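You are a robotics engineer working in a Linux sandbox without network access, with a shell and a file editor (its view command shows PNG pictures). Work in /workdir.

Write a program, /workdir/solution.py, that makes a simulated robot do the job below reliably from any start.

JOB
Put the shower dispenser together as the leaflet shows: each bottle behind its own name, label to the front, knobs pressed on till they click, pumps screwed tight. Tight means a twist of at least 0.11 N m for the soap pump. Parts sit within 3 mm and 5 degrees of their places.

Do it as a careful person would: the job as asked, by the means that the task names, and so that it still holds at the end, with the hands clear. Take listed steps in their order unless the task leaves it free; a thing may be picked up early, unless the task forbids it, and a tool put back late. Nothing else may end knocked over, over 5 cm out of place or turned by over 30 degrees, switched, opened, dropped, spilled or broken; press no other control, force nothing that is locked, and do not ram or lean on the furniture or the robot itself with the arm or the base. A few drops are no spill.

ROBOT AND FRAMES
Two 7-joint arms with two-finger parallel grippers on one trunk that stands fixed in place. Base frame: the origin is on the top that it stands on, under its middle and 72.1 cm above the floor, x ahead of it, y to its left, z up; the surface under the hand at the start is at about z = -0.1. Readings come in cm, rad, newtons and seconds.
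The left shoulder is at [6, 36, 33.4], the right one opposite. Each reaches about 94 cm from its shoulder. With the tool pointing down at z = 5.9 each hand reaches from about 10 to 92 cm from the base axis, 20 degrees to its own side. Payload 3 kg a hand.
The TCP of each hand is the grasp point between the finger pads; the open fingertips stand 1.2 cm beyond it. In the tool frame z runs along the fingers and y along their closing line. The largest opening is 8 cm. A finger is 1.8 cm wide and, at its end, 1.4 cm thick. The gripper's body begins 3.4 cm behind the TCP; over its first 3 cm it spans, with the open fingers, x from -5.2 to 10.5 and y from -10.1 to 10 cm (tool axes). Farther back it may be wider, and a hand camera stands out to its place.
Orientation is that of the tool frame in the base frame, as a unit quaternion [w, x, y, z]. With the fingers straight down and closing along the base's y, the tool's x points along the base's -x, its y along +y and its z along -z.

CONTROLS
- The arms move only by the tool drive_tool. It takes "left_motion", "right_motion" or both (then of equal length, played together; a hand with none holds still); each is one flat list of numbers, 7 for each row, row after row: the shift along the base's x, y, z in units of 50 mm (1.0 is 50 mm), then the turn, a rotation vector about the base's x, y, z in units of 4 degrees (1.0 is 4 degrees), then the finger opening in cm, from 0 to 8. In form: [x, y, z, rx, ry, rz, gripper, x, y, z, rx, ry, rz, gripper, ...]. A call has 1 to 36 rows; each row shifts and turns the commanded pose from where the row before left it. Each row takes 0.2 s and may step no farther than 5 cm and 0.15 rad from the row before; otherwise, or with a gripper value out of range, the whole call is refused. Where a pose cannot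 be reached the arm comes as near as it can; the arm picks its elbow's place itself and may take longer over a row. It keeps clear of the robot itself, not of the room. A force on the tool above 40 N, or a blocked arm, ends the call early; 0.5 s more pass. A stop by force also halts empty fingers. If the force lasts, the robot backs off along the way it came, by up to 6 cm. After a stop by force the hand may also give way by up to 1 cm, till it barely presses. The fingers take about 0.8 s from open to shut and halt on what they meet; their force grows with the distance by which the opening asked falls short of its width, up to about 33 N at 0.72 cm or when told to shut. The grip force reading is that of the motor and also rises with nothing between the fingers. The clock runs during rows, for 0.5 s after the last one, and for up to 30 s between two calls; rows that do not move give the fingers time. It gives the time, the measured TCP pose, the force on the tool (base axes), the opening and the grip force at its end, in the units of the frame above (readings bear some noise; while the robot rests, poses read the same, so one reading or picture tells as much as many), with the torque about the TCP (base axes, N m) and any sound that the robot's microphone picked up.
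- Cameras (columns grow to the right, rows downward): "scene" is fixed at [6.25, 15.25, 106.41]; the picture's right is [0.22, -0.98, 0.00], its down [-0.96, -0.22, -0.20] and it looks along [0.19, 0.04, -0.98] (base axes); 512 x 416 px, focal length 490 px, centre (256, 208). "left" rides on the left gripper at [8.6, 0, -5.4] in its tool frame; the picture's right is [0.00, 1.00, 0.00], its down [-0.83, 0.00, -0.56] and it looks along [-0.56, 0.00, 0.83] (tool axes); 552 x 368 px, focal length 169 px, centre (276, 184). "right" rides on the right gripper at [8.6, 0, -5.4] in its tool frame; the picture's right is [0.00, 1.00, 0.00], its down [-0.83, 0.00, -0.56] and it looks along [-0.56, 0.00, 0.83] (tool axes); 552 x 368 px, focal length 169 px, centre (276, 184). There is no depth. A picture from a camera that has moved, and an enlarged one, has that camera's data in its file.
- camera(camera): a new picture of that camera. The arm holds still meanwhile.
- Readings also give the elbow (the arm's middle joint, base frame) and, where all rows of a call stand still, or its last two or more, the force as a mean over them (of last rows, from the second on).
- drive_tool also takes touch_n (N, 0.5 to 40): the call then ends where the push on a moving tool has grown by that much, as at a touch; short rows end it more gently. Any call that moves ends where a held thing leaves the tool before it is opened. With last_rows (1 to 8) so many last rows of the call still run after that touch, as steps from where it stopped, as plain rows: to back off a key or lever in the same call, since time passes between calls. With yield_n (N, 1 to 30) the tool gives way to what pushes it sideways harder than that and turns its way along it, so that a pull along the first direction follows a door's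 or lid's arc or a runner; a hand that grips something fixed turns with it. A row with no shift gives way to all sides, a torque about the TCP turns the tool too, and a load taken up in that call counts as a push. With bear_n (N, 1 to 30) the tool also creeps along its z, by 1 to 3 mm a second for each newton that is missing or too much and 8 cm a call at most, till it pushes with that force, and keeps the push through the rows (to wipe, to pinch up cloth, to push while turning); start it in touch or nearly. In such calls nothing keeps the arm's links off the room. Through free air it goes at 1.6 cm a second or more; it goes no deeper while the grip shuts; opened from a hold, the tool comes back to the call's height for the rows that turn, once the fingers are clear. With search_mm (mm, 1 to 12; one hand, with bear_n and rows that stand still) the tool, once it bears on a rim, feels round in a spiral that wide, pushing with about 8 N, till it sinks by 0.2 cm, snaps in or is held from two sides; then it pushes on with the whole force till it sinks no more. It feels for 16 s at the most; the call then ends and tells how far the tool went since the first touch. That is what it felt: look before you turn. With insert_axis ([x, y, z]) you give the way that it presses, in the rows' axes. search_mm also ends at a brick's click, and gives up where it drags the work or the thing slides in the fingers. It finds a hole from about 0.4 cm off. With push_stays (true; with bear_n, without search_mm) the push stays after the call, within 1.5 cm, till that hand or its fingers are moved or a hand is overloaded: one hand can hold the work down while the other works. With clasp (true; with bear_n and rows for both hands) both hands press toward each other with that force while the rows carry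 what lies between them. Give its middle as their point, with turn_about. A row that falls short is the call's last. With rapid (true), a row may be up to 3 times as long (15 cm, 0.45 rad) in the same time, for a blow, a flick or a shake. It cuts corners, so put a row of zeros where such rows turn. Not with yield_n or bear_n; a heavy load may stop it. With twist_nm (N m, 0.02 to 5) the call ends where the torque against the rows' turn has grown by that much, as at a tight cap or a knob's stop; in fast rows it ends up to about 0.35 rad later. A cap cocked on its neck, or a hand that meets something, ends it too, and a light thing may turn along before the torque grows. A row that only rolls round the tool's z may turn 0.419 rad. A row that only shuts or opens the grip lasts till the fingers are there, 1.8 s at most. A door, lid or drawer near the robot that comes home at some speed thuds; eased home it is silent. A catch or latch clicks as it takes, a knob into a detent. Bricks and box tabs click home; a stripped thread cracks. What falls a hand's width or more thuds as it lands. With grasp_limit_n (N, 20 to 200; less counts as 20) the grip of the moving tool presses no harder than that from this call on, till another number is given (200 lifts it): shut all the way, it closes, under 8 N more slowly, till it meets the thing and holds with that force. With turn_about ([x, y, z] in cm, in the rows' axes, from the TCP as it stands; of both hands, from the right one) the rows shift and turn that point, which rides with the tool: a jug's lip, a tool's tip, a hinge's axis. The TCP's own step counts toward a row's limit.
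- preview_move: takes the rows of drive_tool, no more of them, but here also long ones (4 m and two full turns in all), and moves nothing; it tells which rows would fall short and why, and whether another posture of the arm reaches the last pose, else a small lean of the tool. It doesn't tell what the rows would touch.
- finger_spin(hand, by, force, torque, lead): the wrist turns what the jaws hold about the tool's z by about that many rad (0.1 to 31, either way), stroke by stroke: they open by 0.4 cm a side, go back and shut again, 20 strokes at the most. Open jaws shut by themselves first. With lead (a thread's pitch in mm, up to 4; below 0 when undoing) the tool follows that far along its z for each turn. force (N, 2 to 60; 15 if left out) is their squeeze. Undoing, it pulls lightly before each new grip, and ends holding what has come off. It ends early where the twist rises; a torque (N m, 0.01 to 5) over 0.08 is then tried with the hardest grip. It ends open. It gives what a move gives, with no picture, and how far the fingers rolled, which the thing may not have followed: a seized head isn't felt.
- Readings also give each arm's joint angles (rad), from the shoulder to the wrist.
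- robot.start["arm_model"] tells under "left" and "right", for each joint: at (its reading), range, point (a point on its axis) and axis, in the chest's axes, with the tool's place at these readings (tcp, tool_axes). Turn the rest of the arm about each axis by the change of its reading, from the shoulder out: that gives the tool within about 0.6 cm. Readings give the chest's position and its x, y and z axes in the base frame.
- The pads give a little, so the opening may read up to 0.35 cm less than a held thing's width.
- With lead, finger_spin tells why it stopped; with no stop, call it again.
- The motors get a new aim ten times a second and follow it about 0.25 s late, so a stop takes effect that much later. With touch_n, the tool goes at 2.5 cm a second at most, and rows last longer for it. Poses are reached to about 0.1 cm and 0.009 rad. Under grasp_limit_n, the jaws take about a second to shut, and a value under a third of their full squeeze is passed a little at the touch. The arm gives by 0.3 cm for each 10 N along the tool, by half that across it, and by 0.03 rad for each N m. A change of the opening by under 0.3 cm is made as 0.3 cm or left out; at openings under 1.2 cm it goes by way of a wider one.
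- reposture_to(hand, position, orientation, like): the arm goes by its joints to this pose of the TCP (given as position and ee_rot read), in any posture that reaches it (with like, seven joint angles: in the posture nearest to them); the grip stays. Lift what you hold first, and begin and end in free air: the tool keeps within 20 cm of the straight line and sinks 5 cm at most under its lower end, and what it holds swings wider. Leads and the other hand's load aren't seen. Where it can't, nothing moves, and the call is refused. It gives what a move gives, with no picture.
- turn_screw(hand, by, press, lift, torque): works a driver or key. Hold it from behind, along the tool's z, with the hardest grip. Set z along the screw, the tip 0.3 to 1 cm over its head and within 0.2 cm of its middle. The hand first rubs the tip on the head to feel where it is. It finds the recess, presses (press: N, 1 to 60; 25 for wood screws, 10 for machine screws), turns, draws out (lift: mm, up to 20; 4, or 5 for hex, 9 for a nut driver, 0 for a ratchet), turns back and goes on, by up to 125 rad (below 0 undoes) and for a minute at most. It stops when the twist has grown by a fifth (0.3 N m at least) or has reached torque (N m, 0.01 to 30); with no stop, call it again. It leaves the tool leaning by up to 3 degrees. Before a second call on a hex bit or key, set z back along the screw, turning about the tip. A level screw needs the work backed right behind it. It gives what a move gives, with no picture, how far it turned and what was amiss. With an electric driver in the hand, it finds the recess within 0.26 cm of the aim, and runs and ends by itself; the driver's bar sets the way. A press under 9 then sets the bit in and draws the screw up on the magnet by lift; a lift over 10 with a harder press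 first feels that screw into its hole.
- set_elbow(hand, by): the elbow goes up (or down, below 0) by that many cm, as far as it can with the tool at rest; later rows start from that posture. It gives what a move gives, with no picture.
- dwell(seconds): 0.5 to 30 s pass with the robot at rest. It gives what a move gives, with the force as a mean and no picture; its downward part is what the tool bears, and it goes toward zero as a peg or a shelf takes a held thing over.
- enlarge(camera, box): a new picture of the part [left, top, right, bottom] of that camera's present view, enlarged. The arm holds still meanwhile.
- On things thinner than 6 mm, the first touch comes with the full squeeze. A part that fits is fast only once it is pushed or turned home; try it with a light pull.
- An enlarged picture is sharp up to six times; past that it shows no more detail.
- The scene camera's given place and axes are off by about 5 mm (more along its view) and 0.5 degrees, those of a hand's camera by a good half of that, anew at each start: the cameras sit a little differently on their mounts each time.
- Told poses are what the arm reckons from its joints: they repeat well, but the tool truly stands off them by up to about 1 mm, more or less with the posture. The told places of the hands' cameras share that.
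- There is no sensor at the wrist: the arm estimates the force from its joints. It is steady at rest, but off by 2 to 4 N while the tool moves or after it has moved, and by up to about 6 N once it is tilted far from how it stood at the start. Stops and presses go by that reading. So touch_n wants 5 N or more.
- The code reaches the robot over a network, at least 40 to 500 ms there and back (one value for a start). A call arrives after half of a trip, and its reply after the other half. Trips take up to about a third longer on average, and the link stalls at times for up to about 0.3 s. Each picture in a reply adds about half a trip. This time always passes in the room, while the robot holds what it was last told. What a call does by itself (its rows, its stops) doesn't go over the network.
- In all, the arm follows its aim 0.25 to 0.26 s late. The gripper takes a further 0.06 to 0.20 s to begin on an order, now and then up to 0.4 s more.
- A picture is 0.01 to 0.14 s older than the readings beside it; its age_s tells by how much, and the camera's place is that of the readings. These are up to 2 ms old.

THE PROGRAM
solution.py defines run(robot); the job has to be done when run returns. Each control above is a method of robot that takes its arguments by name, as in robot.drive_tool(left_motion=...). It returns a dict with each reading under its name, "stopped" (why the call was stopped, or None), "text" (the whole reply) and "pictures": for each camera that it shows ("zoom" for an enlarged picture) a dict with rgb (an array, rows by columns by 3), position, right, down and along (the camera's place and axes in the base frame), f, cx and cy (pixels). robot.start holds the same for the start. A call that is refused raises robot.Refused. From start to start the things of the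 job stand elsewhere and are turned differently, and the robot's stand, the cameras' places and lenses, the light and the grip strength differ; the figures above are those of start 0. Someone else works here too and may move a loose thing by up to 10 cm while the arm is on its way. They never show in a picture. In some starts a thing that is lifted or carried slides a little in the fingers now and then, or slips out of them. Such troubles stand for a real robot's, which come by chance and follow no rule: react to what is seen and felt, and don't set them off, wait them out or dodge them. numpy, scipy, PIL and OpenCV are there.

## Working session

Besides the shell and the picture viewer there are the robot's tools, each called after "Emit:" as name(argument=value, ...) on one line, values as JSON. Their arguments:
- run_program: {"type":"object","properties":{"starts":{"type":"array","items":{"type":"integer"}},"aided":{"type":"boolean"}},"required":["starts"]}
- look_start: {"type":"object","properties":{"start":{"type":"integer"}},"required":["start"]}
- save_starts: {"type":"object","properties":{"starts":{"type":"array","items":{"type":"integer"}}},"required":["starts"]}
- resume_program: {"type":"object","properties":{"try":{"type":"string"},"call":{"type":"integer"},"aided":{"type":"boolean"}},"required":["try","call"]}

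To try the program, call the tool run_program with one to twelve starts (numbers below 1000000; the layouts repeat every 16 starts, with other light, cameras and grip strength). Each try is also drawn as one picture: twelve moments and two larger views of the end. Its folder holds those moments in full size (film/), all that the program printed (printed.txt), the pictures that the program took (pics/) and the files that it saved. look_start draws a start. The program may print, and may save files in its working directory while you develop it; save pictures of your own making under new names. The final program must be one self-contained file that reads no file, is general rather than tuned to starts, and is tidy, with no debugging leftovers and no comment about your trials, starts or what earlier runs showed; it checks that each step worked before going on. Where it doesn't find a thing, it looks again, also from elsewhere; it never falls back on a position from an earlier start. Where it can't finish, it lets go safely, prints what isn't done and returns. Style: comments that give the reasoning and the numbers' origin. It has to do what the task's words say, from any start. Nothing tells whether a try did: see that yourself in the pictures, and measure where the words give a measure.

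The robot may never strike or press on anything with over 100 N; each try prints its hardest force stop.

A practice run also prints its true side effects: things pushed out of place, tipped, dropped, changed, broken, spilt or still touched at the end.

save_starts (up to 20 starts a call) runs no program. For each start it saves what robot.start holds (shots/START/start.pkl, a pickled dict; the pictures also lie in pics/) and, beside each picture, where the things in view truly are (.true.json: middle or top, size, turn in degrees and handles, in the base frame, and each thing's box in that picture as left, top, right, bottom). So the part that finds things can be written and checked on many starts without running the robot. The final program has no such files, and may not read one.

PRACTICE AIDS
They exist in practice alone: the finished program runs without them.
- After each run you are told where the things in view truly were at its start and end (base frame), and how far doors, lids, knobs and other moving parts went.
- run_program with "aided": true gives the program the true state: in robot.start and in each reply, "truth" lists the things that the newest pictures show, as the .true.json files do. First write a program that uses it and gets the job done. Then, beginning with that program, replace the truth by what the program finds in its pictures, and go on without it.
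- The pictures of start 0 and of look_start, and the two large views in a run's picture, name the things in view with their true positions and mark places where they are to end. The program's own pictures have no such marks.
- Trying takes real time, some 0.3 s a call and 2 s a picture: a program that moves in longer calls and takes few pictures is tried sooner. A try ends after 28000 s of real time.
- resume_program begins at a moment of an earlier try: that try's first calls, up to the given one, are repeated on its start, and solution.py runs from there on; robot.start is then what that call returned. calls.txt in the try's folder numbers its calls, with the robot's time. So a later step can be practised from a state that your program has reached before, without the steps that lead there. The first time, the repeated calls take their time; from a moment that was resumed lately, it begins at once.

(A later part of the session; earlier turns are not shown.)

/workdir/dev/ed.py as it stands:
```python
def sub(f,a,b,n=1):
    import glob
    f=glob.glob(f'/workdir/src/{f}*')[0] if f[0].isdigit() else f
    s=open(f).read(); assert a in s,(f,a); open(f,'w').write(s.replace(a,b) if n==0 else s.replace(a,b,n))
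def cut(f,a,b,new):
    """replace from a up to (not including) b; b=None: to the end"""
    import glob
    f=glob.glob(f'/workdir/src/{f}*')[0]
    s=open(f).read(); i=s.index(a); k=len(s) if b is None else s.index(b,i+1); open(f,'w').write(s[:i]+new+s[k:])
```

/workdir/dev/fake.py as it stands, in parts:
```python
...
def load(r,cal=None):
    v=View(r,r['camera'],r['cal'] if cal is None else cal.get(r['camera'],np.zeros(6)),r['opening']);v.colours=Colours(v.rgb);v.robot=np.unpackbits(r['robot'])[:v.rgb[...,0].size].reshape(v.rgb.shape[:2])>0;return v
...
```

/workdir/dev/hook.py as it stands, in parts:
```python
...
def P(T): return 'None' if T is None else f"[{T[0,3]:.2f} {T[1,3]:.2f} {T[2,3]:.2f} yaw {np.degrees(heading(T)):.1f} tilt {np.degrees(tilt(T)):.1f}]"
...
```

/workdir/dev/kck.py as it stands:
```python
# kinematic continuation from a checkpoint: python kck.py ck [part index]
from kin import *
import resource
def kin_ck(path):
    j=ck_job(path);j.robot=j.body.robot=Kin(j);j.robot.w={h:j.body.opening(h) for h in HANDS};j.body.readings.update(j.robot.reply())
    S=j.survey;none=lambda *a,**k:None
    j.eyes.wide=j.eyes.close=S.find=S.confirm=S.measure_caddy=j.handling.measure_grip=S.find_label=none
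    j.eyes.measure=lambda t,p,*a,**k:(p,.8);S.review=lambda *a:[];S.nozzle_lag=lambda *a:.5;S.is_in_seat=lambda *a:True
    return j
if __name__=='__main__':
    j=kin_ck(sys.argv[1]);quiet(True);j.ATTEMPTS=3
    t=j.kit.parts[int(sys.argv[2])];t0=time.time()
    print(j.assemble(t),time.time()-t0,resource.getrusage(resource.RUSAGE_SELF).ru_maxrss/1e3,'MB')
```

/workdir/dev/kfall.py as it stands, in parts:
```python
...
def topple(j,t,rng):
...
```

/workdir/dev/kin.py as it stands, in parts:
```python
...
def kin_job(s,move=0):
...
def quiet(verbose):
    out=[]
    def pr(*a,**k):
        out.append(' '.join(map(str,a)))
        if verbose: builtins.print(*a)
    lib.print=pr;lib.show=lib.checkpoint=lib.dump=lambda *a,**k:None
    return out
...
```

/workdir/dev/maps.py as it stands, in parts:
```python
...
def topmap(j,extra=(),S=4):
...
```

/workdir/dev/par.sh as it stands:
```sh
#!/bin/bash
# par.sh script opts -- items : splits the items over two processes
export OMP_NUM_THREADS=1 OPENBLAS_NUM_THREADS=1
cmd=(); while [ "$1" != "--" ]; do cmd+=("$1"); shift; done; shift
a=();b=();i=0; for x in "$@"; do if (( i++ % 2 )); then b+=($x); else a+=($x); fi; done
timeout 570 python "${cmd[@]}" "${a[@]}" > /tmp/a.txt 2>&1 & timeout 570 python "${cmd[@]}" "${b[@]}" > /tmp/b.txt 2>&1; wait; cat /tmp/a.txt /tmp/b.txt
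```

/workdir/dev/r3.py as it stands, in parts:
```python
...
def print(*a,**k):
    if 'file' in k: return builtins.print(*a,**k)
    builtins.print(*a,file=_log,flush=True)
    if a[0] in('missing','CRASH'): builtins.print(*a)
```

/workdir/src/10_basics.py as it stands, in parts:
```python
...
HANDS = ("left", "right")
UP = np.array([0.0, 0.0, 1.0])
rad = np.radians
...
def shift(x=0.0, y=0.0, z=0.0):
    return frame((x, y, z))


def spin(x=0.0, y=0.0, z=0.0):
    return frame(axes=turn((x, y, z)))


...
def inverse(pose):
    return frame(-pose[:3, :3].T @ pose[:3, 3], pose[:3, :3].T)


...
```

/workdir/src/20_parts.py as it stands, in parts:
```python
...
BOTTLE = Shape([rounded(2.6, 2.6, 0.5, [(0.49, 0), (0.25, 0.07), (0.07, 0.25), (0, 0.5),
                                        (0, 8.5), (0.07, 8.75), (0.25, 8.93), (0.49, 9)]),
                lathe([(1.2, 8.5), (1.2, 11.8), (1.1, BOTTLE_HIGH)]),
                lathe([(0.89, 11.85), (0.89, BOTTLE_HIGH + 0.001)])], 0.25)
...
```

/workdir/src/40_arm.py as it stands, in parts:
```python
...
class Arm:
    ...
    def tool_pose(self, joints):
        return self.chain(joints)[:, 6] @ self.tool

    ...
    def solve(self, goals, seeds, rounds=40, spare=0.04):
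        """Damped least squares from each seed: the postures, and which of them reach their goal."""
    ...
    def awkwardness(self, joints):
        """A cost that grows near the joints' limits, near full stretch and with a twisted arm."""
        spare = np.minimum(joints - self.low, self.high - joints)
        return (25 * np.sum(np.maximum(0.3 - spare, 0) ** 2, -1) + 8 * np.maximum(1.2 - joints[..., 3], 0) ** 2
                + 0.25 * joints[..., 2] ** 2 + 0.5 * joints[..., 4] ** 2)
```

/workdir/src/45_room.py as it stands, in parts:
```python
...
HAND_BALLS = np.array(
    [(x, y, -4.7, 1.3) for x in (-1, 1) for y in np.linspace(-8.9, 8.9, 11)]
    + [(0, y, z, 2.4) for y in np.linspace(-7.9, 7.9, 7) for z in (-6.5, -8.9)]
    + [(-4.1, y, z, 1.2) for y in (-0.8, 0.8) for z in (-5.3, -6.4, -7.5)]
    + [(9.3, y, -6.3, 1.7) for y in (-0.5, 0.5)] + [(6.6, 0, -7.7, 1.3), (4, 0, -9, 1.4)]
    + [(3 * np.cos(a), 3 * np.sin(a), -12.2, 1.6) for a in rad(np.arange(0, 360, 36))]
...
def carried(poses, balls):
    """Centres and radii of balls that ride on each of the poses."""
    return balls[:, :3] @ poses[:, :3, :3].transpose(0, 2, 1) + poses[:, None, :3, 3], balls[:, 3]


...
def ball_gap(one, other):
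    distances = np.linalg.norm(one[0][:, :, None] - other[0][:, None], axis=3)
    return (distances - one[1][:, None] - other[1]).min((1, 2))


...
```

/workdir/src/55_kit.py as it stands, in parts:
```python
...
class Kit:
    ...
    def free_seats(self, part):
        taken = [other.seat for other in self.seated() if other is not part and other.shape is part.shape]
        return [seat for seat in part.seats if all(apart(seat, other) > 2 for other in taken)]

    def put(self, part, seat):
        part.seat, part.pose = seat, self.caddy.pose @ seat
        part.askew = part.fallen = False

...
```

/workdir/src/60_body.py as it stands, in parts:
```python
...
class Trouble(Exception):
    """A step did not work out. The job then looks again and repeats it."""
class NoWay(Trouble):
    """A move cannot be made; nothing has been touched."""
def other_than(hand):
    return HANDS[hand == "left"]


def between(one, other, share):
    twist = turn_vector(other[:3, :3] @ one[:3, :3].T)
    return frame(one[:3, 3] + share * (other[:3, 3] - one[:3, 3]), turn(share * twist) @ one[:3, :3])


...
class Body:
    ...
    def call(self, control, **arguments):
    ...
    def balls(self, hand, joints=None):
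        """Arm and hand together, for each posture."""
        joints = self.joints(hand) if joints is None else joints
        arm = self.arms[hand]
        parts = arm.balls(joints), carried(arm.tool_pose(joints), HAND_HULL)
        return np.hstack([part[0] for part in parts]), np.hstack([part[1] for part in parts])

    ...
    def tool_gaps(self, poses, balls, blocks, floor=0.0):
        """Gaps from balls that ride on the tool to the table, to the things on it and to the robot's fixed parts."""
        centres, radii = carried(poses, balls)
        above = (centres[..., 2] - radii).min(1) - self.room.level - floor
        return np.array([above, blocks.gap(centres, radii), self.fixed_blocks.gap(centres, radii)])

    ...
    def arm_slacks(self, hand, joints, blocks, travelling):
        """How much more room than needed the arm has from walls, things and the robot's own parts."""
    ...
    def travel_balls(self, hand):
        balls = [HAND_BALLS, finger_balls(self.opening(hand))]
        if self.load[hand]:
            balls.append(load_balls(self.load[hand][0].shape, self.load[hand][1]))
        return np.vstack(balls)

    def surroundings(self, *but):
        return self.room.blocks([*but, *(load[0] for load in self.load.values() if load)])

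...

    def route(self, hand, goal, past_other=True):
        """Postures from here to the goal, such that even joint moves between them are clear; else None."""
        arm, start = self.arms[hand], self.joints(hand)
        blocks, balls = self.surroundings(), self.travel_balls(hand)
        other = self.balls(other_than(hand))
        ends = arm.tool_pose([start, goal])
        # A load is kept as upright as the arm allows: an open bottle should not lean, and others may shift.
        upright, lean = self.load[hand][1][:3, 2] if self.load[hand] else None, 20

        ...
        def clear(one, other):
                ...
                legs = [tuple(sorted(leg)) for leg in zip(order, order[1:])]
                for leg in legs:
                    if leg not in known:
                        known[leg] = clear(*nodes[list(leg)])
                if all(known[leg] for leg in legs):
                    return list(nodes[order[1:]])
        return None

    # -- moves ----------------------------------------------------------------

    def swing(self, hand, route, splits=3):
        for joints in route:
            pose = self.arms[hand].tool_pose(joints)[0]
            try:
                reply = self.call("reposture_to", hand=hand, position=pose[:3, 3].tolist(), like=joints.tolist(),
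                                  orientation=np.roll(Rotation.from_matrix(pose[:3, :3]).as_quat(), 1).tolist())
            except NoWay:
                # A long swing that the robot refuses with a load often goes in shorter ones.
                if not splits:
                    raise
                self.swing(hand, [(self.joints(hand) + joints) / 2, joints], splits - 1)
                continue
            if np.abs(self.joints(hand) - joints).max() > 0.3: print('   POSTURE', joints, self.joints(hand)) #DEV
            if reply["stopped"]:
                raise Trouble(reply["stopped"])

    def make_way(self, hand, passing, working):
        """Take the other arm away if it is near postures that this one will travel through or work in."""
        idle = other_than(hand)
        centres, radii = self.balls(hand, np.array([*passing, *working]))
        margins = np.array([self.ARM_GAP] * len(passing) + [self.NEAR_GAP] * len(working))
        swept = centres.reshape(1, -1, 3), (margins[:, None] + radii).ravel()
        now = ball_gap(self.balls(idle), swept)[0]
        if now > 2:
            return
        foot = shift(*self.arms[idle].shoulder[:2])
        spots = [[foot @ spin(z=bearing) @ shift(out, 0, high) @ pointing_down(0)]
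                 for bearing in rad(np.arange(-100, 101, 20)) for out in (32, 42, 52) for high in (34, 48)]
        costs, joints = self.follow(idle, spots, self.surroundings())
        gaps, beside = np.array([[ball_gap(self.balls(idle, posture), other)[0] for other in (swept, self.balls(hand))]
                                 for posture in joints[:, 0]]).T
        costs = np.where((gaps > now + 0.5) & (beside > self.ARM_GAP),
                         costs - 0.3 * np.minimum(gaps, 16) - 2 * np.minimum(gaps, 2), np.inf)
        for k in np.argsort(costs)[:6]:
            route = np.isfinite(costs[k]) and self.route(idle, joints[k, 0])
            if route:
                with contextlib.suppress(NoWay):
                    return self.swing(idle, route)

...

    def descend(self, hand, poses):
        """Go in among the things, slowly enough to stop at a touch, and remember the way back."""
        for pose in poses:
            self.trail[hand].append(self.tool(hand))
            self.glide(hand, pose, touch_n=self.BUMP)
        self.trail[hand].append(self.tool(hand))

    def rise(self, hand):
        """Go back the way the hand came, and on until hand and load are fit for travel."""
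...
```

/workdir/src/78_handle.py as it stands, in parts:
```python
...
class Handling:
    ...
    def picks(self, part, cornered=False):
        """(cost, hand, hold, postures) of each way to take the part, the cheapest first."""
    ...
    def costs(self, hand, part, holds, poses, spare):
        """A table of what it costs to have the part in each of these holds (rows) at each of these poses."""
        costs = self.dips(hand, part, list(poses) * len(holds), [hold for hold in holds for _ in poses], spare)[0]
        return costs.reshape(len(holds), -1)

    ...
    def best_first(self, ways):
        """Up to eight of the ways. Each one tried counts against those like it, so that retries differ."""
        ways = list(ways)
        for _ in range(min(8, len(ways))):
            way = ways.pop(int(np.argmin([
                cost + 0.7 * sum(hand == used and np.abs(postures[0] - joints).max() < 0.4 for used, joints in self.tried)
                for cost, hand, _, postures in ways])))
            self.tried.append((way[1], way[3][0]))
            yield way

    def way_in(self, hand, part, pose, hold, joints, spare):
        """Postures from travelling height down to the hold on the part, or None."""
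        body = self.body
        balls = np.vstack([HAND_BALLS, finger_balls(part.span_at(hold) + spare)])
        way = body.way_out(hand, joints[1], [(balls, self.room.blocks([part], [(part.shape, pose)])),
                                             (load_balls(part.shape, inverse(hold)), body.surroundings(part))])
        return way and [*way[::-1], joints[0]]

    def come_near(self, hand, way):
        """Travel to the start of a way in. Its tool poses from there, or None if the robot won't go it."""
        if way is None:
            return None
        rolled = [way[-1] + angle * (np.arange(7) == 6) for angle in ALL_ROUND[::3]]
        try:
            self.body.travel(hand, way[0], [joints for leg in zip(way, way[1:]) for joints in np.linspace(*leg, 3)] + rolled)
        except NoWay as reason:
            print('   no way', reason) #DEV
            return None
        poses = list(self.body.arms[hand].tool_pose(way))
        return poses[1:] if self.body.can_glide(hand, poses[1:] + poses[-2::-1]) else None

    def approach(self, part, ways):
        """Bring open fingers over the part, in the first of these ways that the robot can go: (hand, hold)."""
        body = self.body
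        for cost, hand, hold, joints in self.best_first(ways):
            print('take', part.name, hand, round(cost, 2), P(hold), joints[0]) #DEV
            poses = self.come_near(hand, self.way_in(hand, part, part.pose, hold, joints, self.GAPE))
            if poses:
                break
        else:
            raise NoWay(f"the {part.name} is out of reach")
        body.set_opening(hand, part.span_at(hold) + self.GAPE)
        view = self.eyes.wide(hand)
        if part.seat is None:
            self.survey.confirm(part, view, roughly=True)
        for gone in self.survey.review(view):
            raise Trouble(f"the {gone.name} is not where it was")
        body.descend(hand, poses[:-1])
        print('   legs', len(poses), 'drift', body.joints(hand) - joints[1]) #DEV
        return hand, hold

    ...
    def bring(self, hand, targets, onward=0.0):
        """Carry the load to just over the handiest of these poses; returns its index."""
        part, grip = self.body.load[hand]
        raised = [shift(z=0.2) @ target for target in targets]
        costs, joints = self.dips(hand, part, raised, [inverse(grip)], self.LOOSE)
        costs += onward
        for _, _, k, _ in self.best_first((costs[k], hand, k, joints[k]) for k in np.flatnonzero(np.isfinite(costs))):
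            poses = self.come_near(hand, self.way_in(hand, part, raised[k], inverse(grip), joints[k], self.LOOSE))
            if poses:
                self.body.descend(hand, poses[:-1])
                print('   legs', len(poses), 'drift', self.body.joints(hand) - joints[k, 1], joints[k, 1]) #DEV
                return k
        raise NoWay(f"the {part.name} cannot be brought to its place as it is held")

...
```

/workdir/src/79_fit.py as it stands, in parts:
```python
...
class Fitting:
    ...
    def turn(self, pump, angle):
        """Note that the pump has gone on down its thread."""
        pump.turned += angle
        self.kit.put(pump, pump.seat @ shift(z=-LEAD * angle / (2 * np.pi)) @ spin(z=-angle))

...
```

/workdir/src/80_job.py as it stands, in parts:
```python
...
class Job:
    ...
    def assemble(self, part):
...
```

```bash
cd /workdir; grep -n "take\|station\|TROUBLE\|: \|no way\|POSTURE\|examined\|RELAY\|preview" runs/033_start25/log.txt | cut -c1-220 | head -50;  grep -n "TRUTH.*cond\|heard" runs/033_start25/trace.txt | cut -c1-200 | head
```

```text
3:cal 0.71050793963452 {'left': array([ 0.26, -0.12, -0.31,  0.28, -0.03, -0.34]), 'right': array([-0.41, -0.31, -0.05,  0.23, -0.01,  0.17]), 'scene': array([0., 0., 0., 0., 0., 0.])} [26.85 -14.05 -0.41 yaw -52.7 tilt 
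32:take drip dish left 2.19 [3.50 1.85 1.80 yaw -0.0 tilt 171.4] [ 1.25  1.14  0.    1.13  0.    0.72 -0.02]
47:take shampoo bottle right 1.91 [0.00 0.00 10.70 yaw 60.0 tilt 162.8] [ 0.26  0.77  1.21  2.33 -0.71  0.94 -2.04]
48:   no way no clear way for the right arm
49:take shampoo bottle right 2.54 [0.00 0.00 10.70 yaw -120.0 tilt 145.6] [1.28 0.4  0.18 2.17 0.26 1.12 0.38]
55:   no way reposture_to was refused: it found no way there; nothing moved
56:   no way no clear way for the right arm
58:   station [46.98 -52.58 -0.41 yaw -82.6 tilt 0.0]
60:shampoo bottle: the shampoo bottle slipped out of the fingers
61:TROUBLE at call 120
77:examined shampoo bottle 0.7 [46.30 -53.33 -0.41 yaw -75.1 tilt 0.2]
79:take shampoo bottle right 0.89 [0.00 0.00 10.70 yaw -120.0 tilt 180.0] [-0.41  0.15 -0.    2.6  -0.    0.39 -0.14]
95:take conditioner bottle right 3.33 [0.00 0.00 10.70 yaw -60.0 tilt 180.0] [-0.2  -1.14  1.84  2.06  1.29  1.15  0.23]
96:   POSTURE [ 0.5  -1.11  1.04  1.56  0.63  1.43  0.51] [ 0.8  -0.61  1.24  1.59 -0.01  1.28  0.89]
101:conditioner bottle: the conditioner bottle slipped out of the fingers
102:TROUBLE at call 196
118:examined conditioner bottle 0.65 [-5.45 20.13 2.20 yaw -80.1 tilt 90.2]
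120:take conditioner bottle right 1.68 [0.00 0.00 10.70 yaw 90.0 tilt 134.2] [ 2.53  0.86 -0.44  1.79 -0.46  0.95 -0.79]
125:   no way no clear way for the right arm
126:   no way no clear way for the right arm
127:   no way no clear way for the right arm
128:   no way no clear way for the right arm
129:   no way no clear way for the right arm
130:   no way no clear way for the right arm
132:   station [-27.07 15.10 -0.41 yaw 157.5 tilt 0.0]
135:take conditioner bottle left 0.37 [0.00 0.00 10.70 yaw 90.0 tilt 180.0] [ 2.4   0.05  0.17  2.75 -0.03  0.34 -2.51]
136:   no way no clear way for the left arm
137:take conditioner bottle left 0.37 [0.00 0.00 10.70 yaw 150.0 tilt 180.0] [ 2.33  0.05  0.24  2.75 -0.04  0.34 -1.45]
138:   no way no clear way for the left arm
139:take conditioner bottle left 0.38 [0.00 0.00 10.70 yaw -150.0 tilt 180.0] [ 2.26  0.05  0.31  2.75 -0.05  0.34 -0.4 ]
140:   no way no clear way for the left arm
141:take conditioner bottle left 0.38 [0.00 0.00 10.70 yaw 180.0 tilt 180.0] [ 2.58  0.05  0.    2.75 -0.    0.34 -0.96]
142:   no way no clear way for the left arm
143:take conditioner bottle left 0.38 [0.00 0.00 10.70 yaw 120.0 tilt 180.0] [ 2.58  0.05 -0.    2.75 -0.    0.34 -2.  ]
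144:   no way no clear way for the left arm
145:take conditioner bottle left 0.43 [0.00 0.00 10.70 yaw 60.0 tilt 180.0] [ 2.58  0.05  0.    2.75 -0.    0.34 -3.05]
146:   no way no clear way for the left arm
147:take conditioner bottle left 0.44 [0.00 0.00 10.70 yaw -120.0 tilt 180.0] [ 2.58  0.05  0.    2.75 -0.    0.34  0.09]
148:   no way no clear way for the left arm
149:take conditioner bottle left 0.48 [0.00 0.00 10.70 yaw -90.0 tilt 180.0] [ 2.55  0.05  0.03  2.75 -0.    0.34  0.62]
150:   no way no clear way for the left arm
151:conditioner bottle: the conditioner bottle is out of reach
152:TROUBLE at call 259
154:take conditioner bottle left 0.61 [0.00 0.00 10.70 yaw -30.0 tilt 180.0] [ 2.58  0.05  0.    2.75 -0.    0.34  1.66]
155:   no way no clear way for the left arm
156:take conditioner bottle left 0.37 [0.00 0.00 10.70 yaw 120.0 tilt 180.0] [ 2.38  0.05  0.19  2.75 -0.03  0.34 -1.98]
157:   no way no clear way for the left arm
158:take conditioner bottle left 0.37 [0.00 0.00 10.70 yaw -150.0 tilt 180.0] [ 2.33  0.05  0.24  2.75 -0.04  0.34 -0.41]
159:   no way no clear way for the left arm
160:take conditioner bottle left 0.38 [0.00 0.00 10.70 yaw 180.0 tilt 180.0] [ 2.58  0.05  0.    2.75 -0.    0.34 -0.96]
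5:   TRUTH conditioner bottle [-3.8, 19.7, 5.5] -77.0 0
228:   TRUTH conditioner bottle [-11.3, 19.0, 2.1] -80.0 90
280:   TRUTH conditioner bottle [-11.3, 19.0, 19.3] -80.0 90
285:   TRUTH conditioner bottle [-26.8, -27.5, 58.8] -143.0 46
287:   TRUTH conditioner bottle [-27.0, 15.2, 28.5] 158.0 0
289:   TRUTH conditioner bottle [-27.1, 15.2, 22.6] 157.0 1
292:   TRUTH conditioner bottle [-27.1, 15.2, 8.8] 157.0 0
```

```bash
cd /workdir; cat src/40_arm.py; cat dev/ed.py; sed -n 1,40p src/10_basics.py
```

```text
# ---------------------------------------------------------------------------
# Arm kinematics
# ---------------------------------------------------------------------------

class Arm:
    """The joint chain given in the start's arm model. All methods take many postures at once."""

    def __init__(self, start, hand):
        model = start["arm_model"][hand]
        chest = frame(start["chest position"], np.array(start["chest axes"], float).T)
        self.at = np.array(model["at"])
        self.low, self.high = np.array(model["range"]).T
        self.points = apply(chest, model["point"])
        self.axes = unit(np.array(model["axis"]) @ chest[:3, :3].T)
        self.tool = chest @ frame(model["tcp"], Rotation.from_matrix(np.array(model["tool_axes"]).T).as_matrix())
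        self.shoulder = self.points[0]
        self.roll_sign = np.sign(self.axes[6] @ self.tool[:3, 2])
        self.cross = np.array([np.cross(np.eye(3), axis) for axis in self.axes])
        self.ball_links = ARM_BALLS[:, 0].astype(int)
        upright = self.chain(np.zeros(7))[0]
        self.ball_centres = np.array([apply(inverse(upright[link]), self.shoulder + ball[1:4])
                                      for link, ball in zip(self.ball_links, ARM_BALLS)])

    def chain(self, joints):
        """How each link has moved from the model's posture: (postures, 7, 4, 4)."""
        angles = (np.atleast_2d(joints) - self.at)[..., None, None]
        turns = np.eye(3) + np.sin(angles) * self.cross + (1 - np.cos(angles)) * (self.cross @ self.cross)
        links = np.zeros(turns.shape[:2] + (4, 4))
        links[..., :3, :3], links[..., 3, 3] = turns, 1
        links[..., :3, 3] = self.points - (turns @ self.points[..., None])[..., 0]
        for k in range(1, 7):
            links[:, k] = links[:, k - 1] @ links[:, k]
        return links

    def tool_pose(self, joints):
        return self.chain(joints)[:, 6] @ self.tool

    def balls(self, joints):
        links = self.chain(joints)[:, self.ball_links]
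        return (links[..., :3, :3] @ self.ball_centres[..., None])[..., 0] + links[..., :3, 3], ARM_BALLS[:, 4]

    def joint_lines(self, links):
        turns = links[..., :3, :3]
        return (turns @ self.points[..., None])[..., 0] + links[..., :3, 3], (turns @ self.axes[..., None])[..., 0]

    def solve(self, goals, seeds, rounds=40, spare=0.04):
        """Damped least squares from each seed: the postures, and which of them reach their goal."""
        joints = np.array(seeds, float)
        goals = np.broadcast_to(goals, (len(joints), 4, 4))
        todo = np.arange(len(joints))
        for _ in range(rounds):
            links = self.chain(joints[todo])
            tool = links[:, 6] @ self.tool
            # A radian counts as much as 20 cm.
            error = np.hstack([(goals[todo, :3, 3] - tool[:, :3, 3]) / 20,
                               turn_vector(goals[todo, :3, :3] @ tool[:, :3, :3].transpose(0, 2, 1))])
            size = np.linalg.norm(error, axis=1)
            points, axes = self.joint_lines(links)
            slopes = np.concatenate([np.cross(axes, tool[:, None, :3, 3] - points) / 20, axes], 2)
            free = np.ones((len(todo), 7, 1))
            for _ in range(2):      # the second pass leaves out the joints that ran into a limit
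                used = slopes * free
                damping = (0.0005 + 0.03 * np.minimum(size, 1))[:, None, None] * np.eye(6)
                step = (used @ np.linalg.solve(used.transpose(0, 2, 1) @ used + damping, error[..., None]))[..., 0]
                aim = joints[todo] + step / np.maximum(1, np.abs(step).max(1, keepdims=True) / 0.5)
                free[((aim < self.low + spare) & (joints[todo] < self.low + spare + 0.01))
                     | ((aim > self.high - spare) & (joints[todo] > self.high - spare - 0.01))] = 0
            going = size > 5e-4
            todo = todo[going]
            joints[todo] = np.clip(aim[going], self.low + spare, self.high - spare)
            if not len(todo):
                break
        return joints, ~np.isin(np.arange(len(joints)), todo)

    def seeds(self, goal, extra, random):
        """First guesses: elbow up and swung by various amounts, and for hard places some random ones."""
        out = goal[:3, 3] - 20 * goal[:3, 2] - self.shoulder
        bearing = np.arctan2(out[1], out[0]) * self.axes[0, 2]
        lean, bend = (np.interp(np.hypot(*out[:2]), (25, 80), ends) for ends in ((-0.7, 0.9), (2.9, 1.1)))
        seeds = [(bearing + swing, lean, -swing, bend, 0, 1.1, 0) for swing in (0, 0.6, -0.6, 1.3, -1.3)]
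        seeds += [(bearing + 0.3 * side, 0.3, 0, 2.8, 2 * side, 0.1, 0) for side in (1, -1) if extra]
        seeds = np.vstack([seeds, random.uniform((bearing - 2, -1.5, -2.5, bend, -2.7, -0.3, 0),
                                                 (bearing + 2, 1.5, 2.5, bend, 2.7, 2, 0), (extra, 7))])
        across = goal[:3, 0] @ self.tool_pose(seeds)[:, :3, :2]
        middle = (self.low[6] + self.high[6]) / 2
        seeds[:, 6] = middle + wrap(self.roll_sign * np.arctan2(across[:, 1], across[:, 0]) - middle)
        return np.clip(seeds, self.low + 0.1, self.high - 0.1)

    def awkwardness(self, joints):
        """A cost that grows near the joints' limits, near full stretch and with a twisted arm."""
        spare = np.minimum(joints - self.low, self.high - joints)
        return (25 * np.sum(np.maximum(0.3 - spare, 0) ** 2, -1) + 8 * np.maximum(1.2 - joints[..., 3], 0) ** 2
                + 0.25 * joints[..., 2] ** 2 + 0.5 * joints[..., 4] ** 2)


def sub(f,a,b,n=1):
    import glob
    f=glob.glob(f'/workdir/src/{f}*')[0] if f[0].isdigit() else f
    s=open(f).read(); assert a in s,(f,a); open(f,'w').write(s.replace(a,b) if n==0 else s.replace(a,b,n))
def cut(f,a,b,new):
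    """replace from a up to (not including) b; b=None: to the end"""
    import glob
    f=glob.glob(f'/workdir/src/{f}*')[0]
    s=open(f).read(); i=s.index(a); k=len(s) if b is None else s.index(b,i+1); open(f,'w').write(s[:i]+new+s[k:])
import contextlib
import itertools

import cv2
import numpy as np
from scipy import ndimage
from scipy.sparse.csgraph import dijkstra
from scipy.spatial import ConvexHull
from scipy.spatial.transform import Rotation

# ---------------------------------------------------------------------------
# Poses: 4 x 4 matrices, in cm
# ---------------------------------------------------------------------------

HANDS = ("left", "right")
UP = np.array([0.0, 0.0, 1.0])
rad = np.radians


def turn(vector):
    return cv2.Rodrigues(np.asarray(vector, float))[0]


def turn_vector(matrix):
    return Rotation.from_matrix(matrix).as_rotvec()


def frame(place=(0, 0, 0), axes=np.eye(3)):
    pose = np.eye(4)
    pose[:3, :3], pose[:3, 3] = axes, place
    return pose


def shift(x=0.0, y=0.0, z=0.0):
    return frame((x, y, z))


def spin(x=0.0, y=0.0, z=0.0):
    return frame(axes=turn((x, y, z)))
```

```bash
cd /workdir/dev; cp -r ../src /tmp/src_bak_a; python - <<'EOF'
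from ed import *
cut('60','    def route(self, hand, goal, past_other=True):','    # -- moves ---','')
cut('60','    def swing(self, hand, route, splits=3):','    def make_way','''    def swing(self, hand, route, splits=3):
        """Go along a route. False if the arm took another posture on the way, for which the rest wasn't planned."""
        for joints in route:
            pose = self.arms[hand].tool_pose(joints)[0]
            try:
                self.call("reposture_to", hand=hand, position=pose[:3, 3].tolist(), like=joints.tolist(),
                          orientation=np.roll(Rotation.from_matrix(pose[:3, :3]).as_quat(), 1).tolist())
            except NoWay:
                # A long swing that the robot refuses with a load often goes in shorter ones.
                if not splits:
                    raise
                if not self.swing(hand, [(self.joints(hand) + joints) / 2, joints], splits - 1):
                    return False
            if self.readings["stopped"]:
                raise Trouble(self.readings["stopped"])
            if np.abs(self.joints(hand) - joints).max() > 0.3: print('   POSTURE', joints, self.joints(hand)) #DEV
            if np.abs(self.joints(hand) - joints).max() > 0.3 and joints is not route[-1]:
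                return False
        return True

''')
sub('60','def make_way(self, hand, passing, working):','def make_way(self, hand, passing, working, thorough):')
cut('60','        for k in np.argsort(costs)[:6]:\n            route = np','    def descend','''        for rank, k in enumerate(np.argsort(costs)[:6]):
            route = np.isfinite(costs[k]) and Router(self, idle, joints[k, 0]).route(thorough and rank > 3)
            with contextlib.suppress(NoWay):
                if route and self.swing(idle, route):
                    return

    def travel(self, hand, goal, then=(), thorough=False):
        """Go through free air to a posture. then: postures that will follow, which need room too."""
        for either in HANDS:
            self.rise(either)
        for _ in range(3):
            route = Router(self, hand, goal, alone=True).route(thorough)
            if route:
                legs = zip([self.joints(hand)] + route, route)
                self.make_way(hand, [joints for leg in legs for joints in np.linspace(*leg, 10)], then, thorough)
                route = Router(self, hand, goal).route(thorough, route[:-1])
            if not route:
                break
            if self.swing(hand, route):
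                return
        raise NoWay(f"no clear way for the {hand} arm")

''')
open('/workdir/src/62_route.py','w').write('''class Router:
    """Finds postures from an arm's present one to a goal, such that even joint moves between them are clear."""

    def __init__(self, body, hand, goal, alone=False):
        self.body, self.hand, self.arm, self.random = body, hand, body.arms[hand], body.random
        self.blocks, self.balls = body.surroundings(), body.travel_balls(hand)
        self.other = None if alone else body.balls(other_than(hand))
        self.lean = 20      # degrees; a load is kept as upright as the arm allows, lest it shift
        self.nodes = np.array([body.joints(hand), goal])
        self.ends = self.arm.tool_pose(self.nodes)
        self.cramped = self.slacks(self.nodes)[:, None] - 0.4
        self.known = {}

    def slacks(self, joints):
        body, poses = self.body, self.arm.tool_pose(joints)
        rows = [*body.tool_gaps(poses, self.balls, self.blocks, body.room.cruise) - body.TRAVEL_GAP,
                *body.arm_slacks(self.hand, joints, self.blocks, True)]
        if self.other:
            rows += [ball_gap(body.balls(self.hand, joints), self.other) - body.ARM_GAP,
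                     ball_gap(carried(poses, self.balls[len(HAND_BALLS):]), self.other) - body.NEAR_GAP]
        if body.load[self.hand]:
            upright = poses[:, 2, :3] @ body.load[self.hand][1][:3, 2]
            rows.append((self.lean - np.degrees(np.arccos(np.clip(upright, -1, 1)))) / 10)
        return np.array(rows)

    def allows(self, joints):
        """Each kind of gap may be as tight as it is at an end; those to table and things only near that end."""
        away = np.linalg.norm(self.arm.tool_pose(joints)[:, None, :3, 3] - self.ends[:, :3, 3], axis=2)
        least = self.cramped + 0.25 * away * (np.arange(len(self.cramped)) < 2)[:, None, None]
        return np.all(self.slacks(joints) >= np.minimum(least.min(2), 0), 0)

    def is_clear(self, one, other):
        steps = np.linspace(one, other, 3 + int(np.abs(other - one).max() / 0.04))
        tips = self.arm.tool_pose(steps)[:, :3, 3]
        # reposture_to itself allows the tool 20 cm off the straight line and 5 cm under its ends.
        straight = np.linalg.norm(tips - np.linspace(tips[0], tips[-1], len(tips)), axis=1).max() < 15
        return straight and tips[:, 2].min() > min(tips[[0, -1], 2]) - 3 and self.allows(steps).all()

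    def through(self, more):
        """The shortest route through the postures so far and these, or None. Legs are checked as they are needed."""
        self.nodes = nodes = np.vstack([self.nodes, *more])
        lengths = 1 + np.linalg.norm(nodes[:, None] - nodes, axis=2) + 0.2 * self.arm.awkwardness(nodes)
        for _ in range(150):
            for (i, j), good in self.known.items():
                if not good:
                    lengths[i, j] = lengths[j, i] = np.inf
            before = dijkstra(lengths, indices=1, return_predecessors=True)[1]
            if before[0] < 0:
                break
            order = [0]
            while order[-1] != 1:
                order.append(before[order[-1]])
            legs = [tuple(sorted(leg)) for leg in zip(order, order[1:])]
            self.known.update({leg: self.is_clear(*nodes[list(leg)]) for leg in legs if leg not in self.known})
            if all(self.known[leg] for leg in legs):
                return list(nodes[order[1:]])
        return None

    def detours(self, spread):
        """Roomy postures with the tool up to about spread cm beside and above the straight way."""
        arm, random, (start, goal) = self.arm, self.random, self.nodes[:2]
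        shares = np.r_[0, 0, 1, 1, random.uniform(0, 1, 40)]
        poses = [shift(*random.normal(0, spread, 2) * (0 < share < 1), random.uniform(2, 10 + spread))
                 @ between(*self.ends, share) for share in shares]
        seeds = start + shares[:, None] * (goal - start)
        for pose, seeded in zip(poses, arm.tool_pose(seeds)):
            # Turn about the vertical the way the joints do, which need not be the short way.
            gap = seeded[:2, :3] @ pose[:2, :3].T
            pose[:3, :3] = turn(UP * np.arctan2(gap[1, 0] - gap[0, 1], np.trace(gap))) @ pose[:3, :3]
        seeds = np.clip(seeds + random.normal(0, spread / 50, seeds.shape), arm.low + 0.1, arm.high - 0.1)
        # Out of a tight corner it helps to move some joints before the others.
        mixed = np.where(random.uniform(size=(spread - 4, 7)) < 0.5, start, goal)
        swung = [np.r_[one[0], other[1:]] for one, other in ((start, goal), (goal, start)) if spread == 12]
        joints = np.vstack([arm.solve(np.array(poses), seeds, spare=0.1)[0], seeds[:spread - 4], mixed, *swung])
        return joints[np.all(self.slacks(joints) > 0.3, 0)]

    def explore(self):
        """Grow a tree of short legs from each end until the two meet. Returns the postures that join the ends."""
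        arm, random, weights = self.arm, self.random, np.array([1, 1, 0.7, 0.7, 0.4, 0.4, 0.15])
        nodes, parents, trees = self.nodes[:2], [-1, -1], np.array([0, 1])
        for tree in (0, 1) * 25:
            own, others = np.flatnonzero(trees == tree), np.flatnonzero(trees != tree)
            gaps = np.linalg.norm((nodes[others, None] - nodes[own]) * weights, axis=2).min(1)
            sought = others[np.argsort(gaps * random.uniform(1, 2, len(gaps)))[:8]]
            astray = nodes[random.choice(len(nodes), 24)] + random.normal(0, 0.9, (24, 7))
            aims = np.vstack([nodes[sought], np.clip(astray, arm.low + 0.15, arm.high - 0.15)])
            near = own[np.linalg.norm((aims[:, None] - nodes[own]) * weights, axis=2).argmin(1)]
            shares = np.minimum(0.8 / np.abs((aims - nodes[near]) * weights).max(1, keepdims=True), 1)
            steps = np.linspace(nodes[near], nodes[near] + shares * (aims - nodes[near]), 17, axis=1)[:, 1:]
            free = np.cumprod(self.allows(steps.reshape(-1, 7)).reshape(len(aims), -1), 1).sum(1)
            for k, aim in enumerate(sought):
                if shares[k] == 1 and free[k] == 16:
                    chain = [near[k], aim]
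                    for node in chain:
                        chain += [parents[node]] * (parents[node] > 1)
                    return nodes[chain]
            grown = np.flatnonzero(free > 4)
            nodes = np.vstack([nodes, steps[grown, np.where(free[grown] == 16, 15, free[grown] - 3)]])
            parents, trees = [*parents, *near[grown].tolist()], np.r_[trees, [tree] * len(grown)]
        return []

    def route(self, thorough=False, hints=()):
        """The route, or None. A thorough search also finds winding ones, such as round the camera's boom."""
        route = self.through(hints)
        for spread, self.lean in ((4, 20), (12, 20), (20, 40), (30, 60), (30, 90)):
            route = route or self.through(self.detours(spread))
        if thorough and not route:
            self.nodes, self.known = self.nodes[:2], {}
            route = self.through(hints) or self.through(self.explore()) or self.through(self.explore())
        return route


''')
sub('78','''        """Up to eight of the ways. Each one tried counts against those like it, so that retries differ."""
        ways = list(ways)
''','''        """(way, whether to search thoroughly for a route to it): up to eight ways, then the best three again.

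        Each one tried counts against those like it, so that retries differ."""
        ways, given = list(ways), []
''')
sub('78','''            yield way
''','''            given.append(way)
            yield way, False
        yield from ((way, True) for way in given[:3])
''')
sub('78','def come_near(self, hand, way):','def come_near(self, hand, way, thorough):')
sub('78','''        try:
            self.body.travel(hand, way[0], [joints for leg in zip(way, way[1:]) for joints in np.linspace(*leg, 3)] + rolled)
''','''        passed = [joints for leg in zip(way, way[1:]) for joints in np.linspace(*leg, 3)]
        try:
            self.body.travel(hand, way[0], passed + rolled, thorough)
''')
sub('78','for cost, hand, hold, joints in self.best_first(ways):','for (cost, hand, hold, joints), thorough in self.best_first(ways):')
sub('78','part.pose, hold, joints, self.GAPE))','part.pose, hold, joints, self.GAPE), thorough)')
sub('78','''        for _, _, k, _ in self.best_first((costs[k], hand, k, joints[k]) for k in np.flatnonzero(np.isfinite(costs))):
            poses = self.come_near(hand, self.way_in(hand, part, raised[k], inverse(grip), joints[k], self.LOOSE))
''','''        ways = [(costs[k], hand, k, joints[k]) for k in np.flatnonzero(np.isfinite(costs))]
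        for (_, _, k, _), thorough in self.best_first(ways):
            way = self.way_in(hand, part, raised[k], inverse(grip), joints[k], self.LOOSE)
            poses = self.come_near(hand, way, thorough)
''')
EOF
cat > t11.py <<'EOF'
from kck import *
j=kin_ck('../runs/033_start25/ck_t196.pkl');quiet(True);j.ATTEMPTS=3
k=j.kit;b=k.bottles[1]
c=pickle.load(open(glob.glob('../runs/033_start25/ex_2*.pkl')[0],'rb'))
b.pose=shift(-5.45,20.13,2.2)@spin(z=rad(-170))@spin(y=np.pi/2)@spin(z=np.pi/2);b.fallen=b.askew=True;b.clues[:]=1,0,0,0
print(P(b.pose),b.middle)
R=Router.route
def route(s,*a):
    t0=time.time();r=R(s,*a);print('      route',s.hand,a[:1],r and len(r),round(time.time()-t0,1));return r
Router.route=route
print(j.assemble(b))
EOF
python t11.py
```

```text
[-5.45 20.13 2.20 yaw -80.0 tilt 90.0] [-11.31   19.097   2.2  ]
take conditioner bottle left 1.88 [0.00 0.00 10.70 yaw 90.0 tilt 134.2] [ 2.566  0.4    0.024  2.55  -0.33   0.954 -0.076]
      route left (False,) None 4.2
   no way no clear way for the left arm
take conditioner bottle right 2.3 [0.00 0.00 10.70 yaw 90.0 tilt 134.2] [ 2.672  0.918 -0.594  1.801 -0.279  0.908 -0.907]
      route right (False,) 3 0.3
      route left (False,) 1 0.0
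      route right (False,) 3 0.0
   legs 2 drift [ 0.001  0.    -0.001  0.     0.001 -0.    -0.001]
   width 2.4
      route right (False,) 3 1.9
      route left (False,) 1 0.0
      route right (False,) 4 0.2
   legs 2 drift [-0. -0.  0.  0. -0. -0.  0.] [ 0.758  0.139 -0.003  2.398  0.073  1.403 -3.085]
   lowered [0.00 -0.00 -0.50 yaw 0.0 tilt 0.0] [ 0.8 -0.3 -1.7] False
      route right (False,) 1 0.0
      route left (False,) None 0.4
      route right (False,) 1 0.0
True
```

```bash
cd /workdir/dev; cat > t11.py <<'EOF'
from kck import *
j=kin_ck('../runs/033_start25/ck_t259.pkl');quiet(True);j.ATTEMPTS=3
k=j.kit;b=k.bottles[1]
print(P(b.pose),b.middle,j.body.joints('left'),j.body.joints('right'))
R=Router.route
def route(s,*a):
    t0=time.time();r=R(s,*a);print('      route',s.hand,a[:1],r and len(r),round(time.time()-t0,1));return r
Router.route=route
print(j.assemble(b))
EOF
python t11.py | cut -c1-150
```

```text
[-27.07 15.10 -0.41 yaw 157.5 tilt 0.0] [-27.067  15.096   5.541] [ 0.045 -0.883  0.564  2.698  0.45   1.274 -0.412] [ 0.506 -1.094  1.663  2.196  0.6
take conditioner bottle left 0.37 [0.00 0.00 10.70 yaw 90.0 tilt 180.0] [ 2.412  0.052  0.161  2.754 -0.026  0.336 -2.509]
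      route left (False,) None 3.7
   no way no clear way for the left arm
take conditioner bottle left 0.37 [0.00 0.00 10.70 yaw 180.0 tilt 180.0] [ 2.456  0.052  0.118  2.754 -0.019  0.336 -0.942]
      route left (False,) None 3.1
   no way no clear way for the left arm
take conditioner bottle left 0.37 [0.00 0.00 10.70 yaw 150.0 tilt 180.0] [ 2.526  0.052  0.05   2.755 -0.009  0.335 -1.473]
      route left (False,) None 3.1
   no way no clear way for the left arm
take conditioner bottle left 0.38 [0.00 0.00 10.70 yaw 120.0 tilt 180.0] [ 2.578  0.051 -0.     2.755 -0.     0.335 -2.003]
      route left (False,) None 3.1
   no way no clear way for the left arm
take conditioner bottle left 0.38 [0.00 0.00 10.70 yaw -150.0 tilt 180.0] [ 2.578  0.052  0.     2.754 -0.     0.335 -0.432]
      route left (False,) None 3.0
   no way no clear way for the left arm
take conditioner bottle left 0.43 [0.00 0.00 10.70 yaw 60.0 tilt 180.0] [ 2.578  0.052  0.     2.754 -0.     0.335 -3.05 ]
      route left (False,) None 3.9
   no way no clear way for the left arm
take conditioner bottle left 0.43 [0.00 0.00 10.70 yaw -120.0 tilt 180.0] [ 2.203  0.056  0.361  2.754 -0.06   0.336  0.134]
      route left (False,) None 2.7
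   no way no clear way for the left arm
take conditioner bottle left 0.49 [0.00 0.00 10.70 yaw -90.0 tilt 180.0] [ 2.578  0.052 -0.     2.754 -0.     0.335  0.615]
      route left (False,) None 3.2
   no way no clear way for the left arm
take conditioner bottle left 0.37 [0.00 0.00 10.70 yaw 90.0 tilt 180.0] [ 2.412  0.052  0.161  2.754 -0.026  0.336 -2.509]
      route left (True,) 4 3.9
      route right (False,) None 1.5
      route right (False,) None 1.7
      route right (False,) None 1.4
      route right (False,) None 1.7
      route right (True,) None 2.9
      route right (True,) 5 2.7
      route left (True,) 4 0.0
   legs 2 drift [-0.005 -0.     0.005  0.     0.001 -0.    -0.   ]
   width 2.4
      route left (False,) None 4.8
   no way no clear way for the left arm
      route left (True,) 5 6.4
      route left (True,) 5 9.3
   legs 2 drift [ 0.002  0.    -0.002 -0.     0.001  0.    -0.001] [ 1.27   0.232 -0.135  2.264  0.052  0.647 -1.39 ]
   lowered [-0.00 0.00 -0.50 yaw 0.0 tilt 0.0] [ 1.5 -0.5  1.3] False
      route left (False,) 1 0.0
      route left (False,) 1 0.0
True
```

```bash
cd /workdir/dev; cat > t12.py <<'EOF'
from kfall import *
from maps import topmap
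out=quiet(False);ims=[]
for s in map(int,sys.argv[1:]):
    r=[]
    for seed in range(5):
      for i in (1,2,3):
        j=kin_job(s,seed%2*seed) if i==1 else j
        k=j.kit
        for t in k.parts[:i]:
            if t.seat is None: k.put(t,k.free_seats(t)[0])
        t=k.parts[i];topple(j,t,np.random.default_rng([s,seed,i]))
        ps=j.handling.picks(t)
        if ps: r.append(f'{ps[0][0]:.0f}');continue
        loose=[o for o in k.parts if o is not t and o.seat is None and o.shape is BOTTLE];old=[o.pose for o in loose]
        im=topmap(j,S=3)
        for o in loose:o.pose=None
        ps=j.handling.picks(t)
        for o,p in zip(loose,old):o.pose=p
        r.append('B' if ps else 'X')
        if not ps: cv2.imwrite(f'/tmp/x_{s}_{seed}_{i}.png',im)
    builtins.print(s,' '.join(r),flush=True)
EOF
rm -f /tmp/x_*.png; time ./par.sh t12.py -- 0 1 2 3 4 5 6 7 8 9 10 11 12 13 14 15
```

```text
0 1 5 1 8 0 4 1 4 4 3 1 2 0 4 2
2 1 0 0 2 1 1 1 1 6 5 1 1 1 0 1
4 4 0 0 1 3 5 0 2 0 1 1 0 0 2 1
6 2 0 0 3 0 0 1 0 0 3 2 0 2 0 0
8 1 1 1 2 1 1 4 0 1 2 1 3 1 0 1
10 3 0 0 2 0 1 2 0 1 1 1 0 1 1 1
12 3 2 0 1 0 0 1 3 0 1 0 0 0 0 0
14 B 0 3 2 2 2 3 0 0 15 3 4 5 0 0
1 2 2 4 5 4 0 4 2 3 5 2 4 3 1 1
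3 3 2 0 0 0 1 2 0 0 1 1 0 1 0 0
5 3 0 3 2 0 2 7 0 1 1 0 2 2 1 1
7 0 1 5 1 1 2 1 1 1 0 7 0 0 1 1
9 B 5 2 4 5 X 4 9 2 2 4 2 2 4 2
11 2 4 0 1 0 1 3 0 1 2 1 2 2 3 0
13 1 1 4 2 0 2 0 0 2 1 1 0 0 2 0
15 3 0 3 3 0 1 3 1 2 0 1 0 7 0 1
real	1m34.979s
user	3m6.624s
sys	0m0.925s
```

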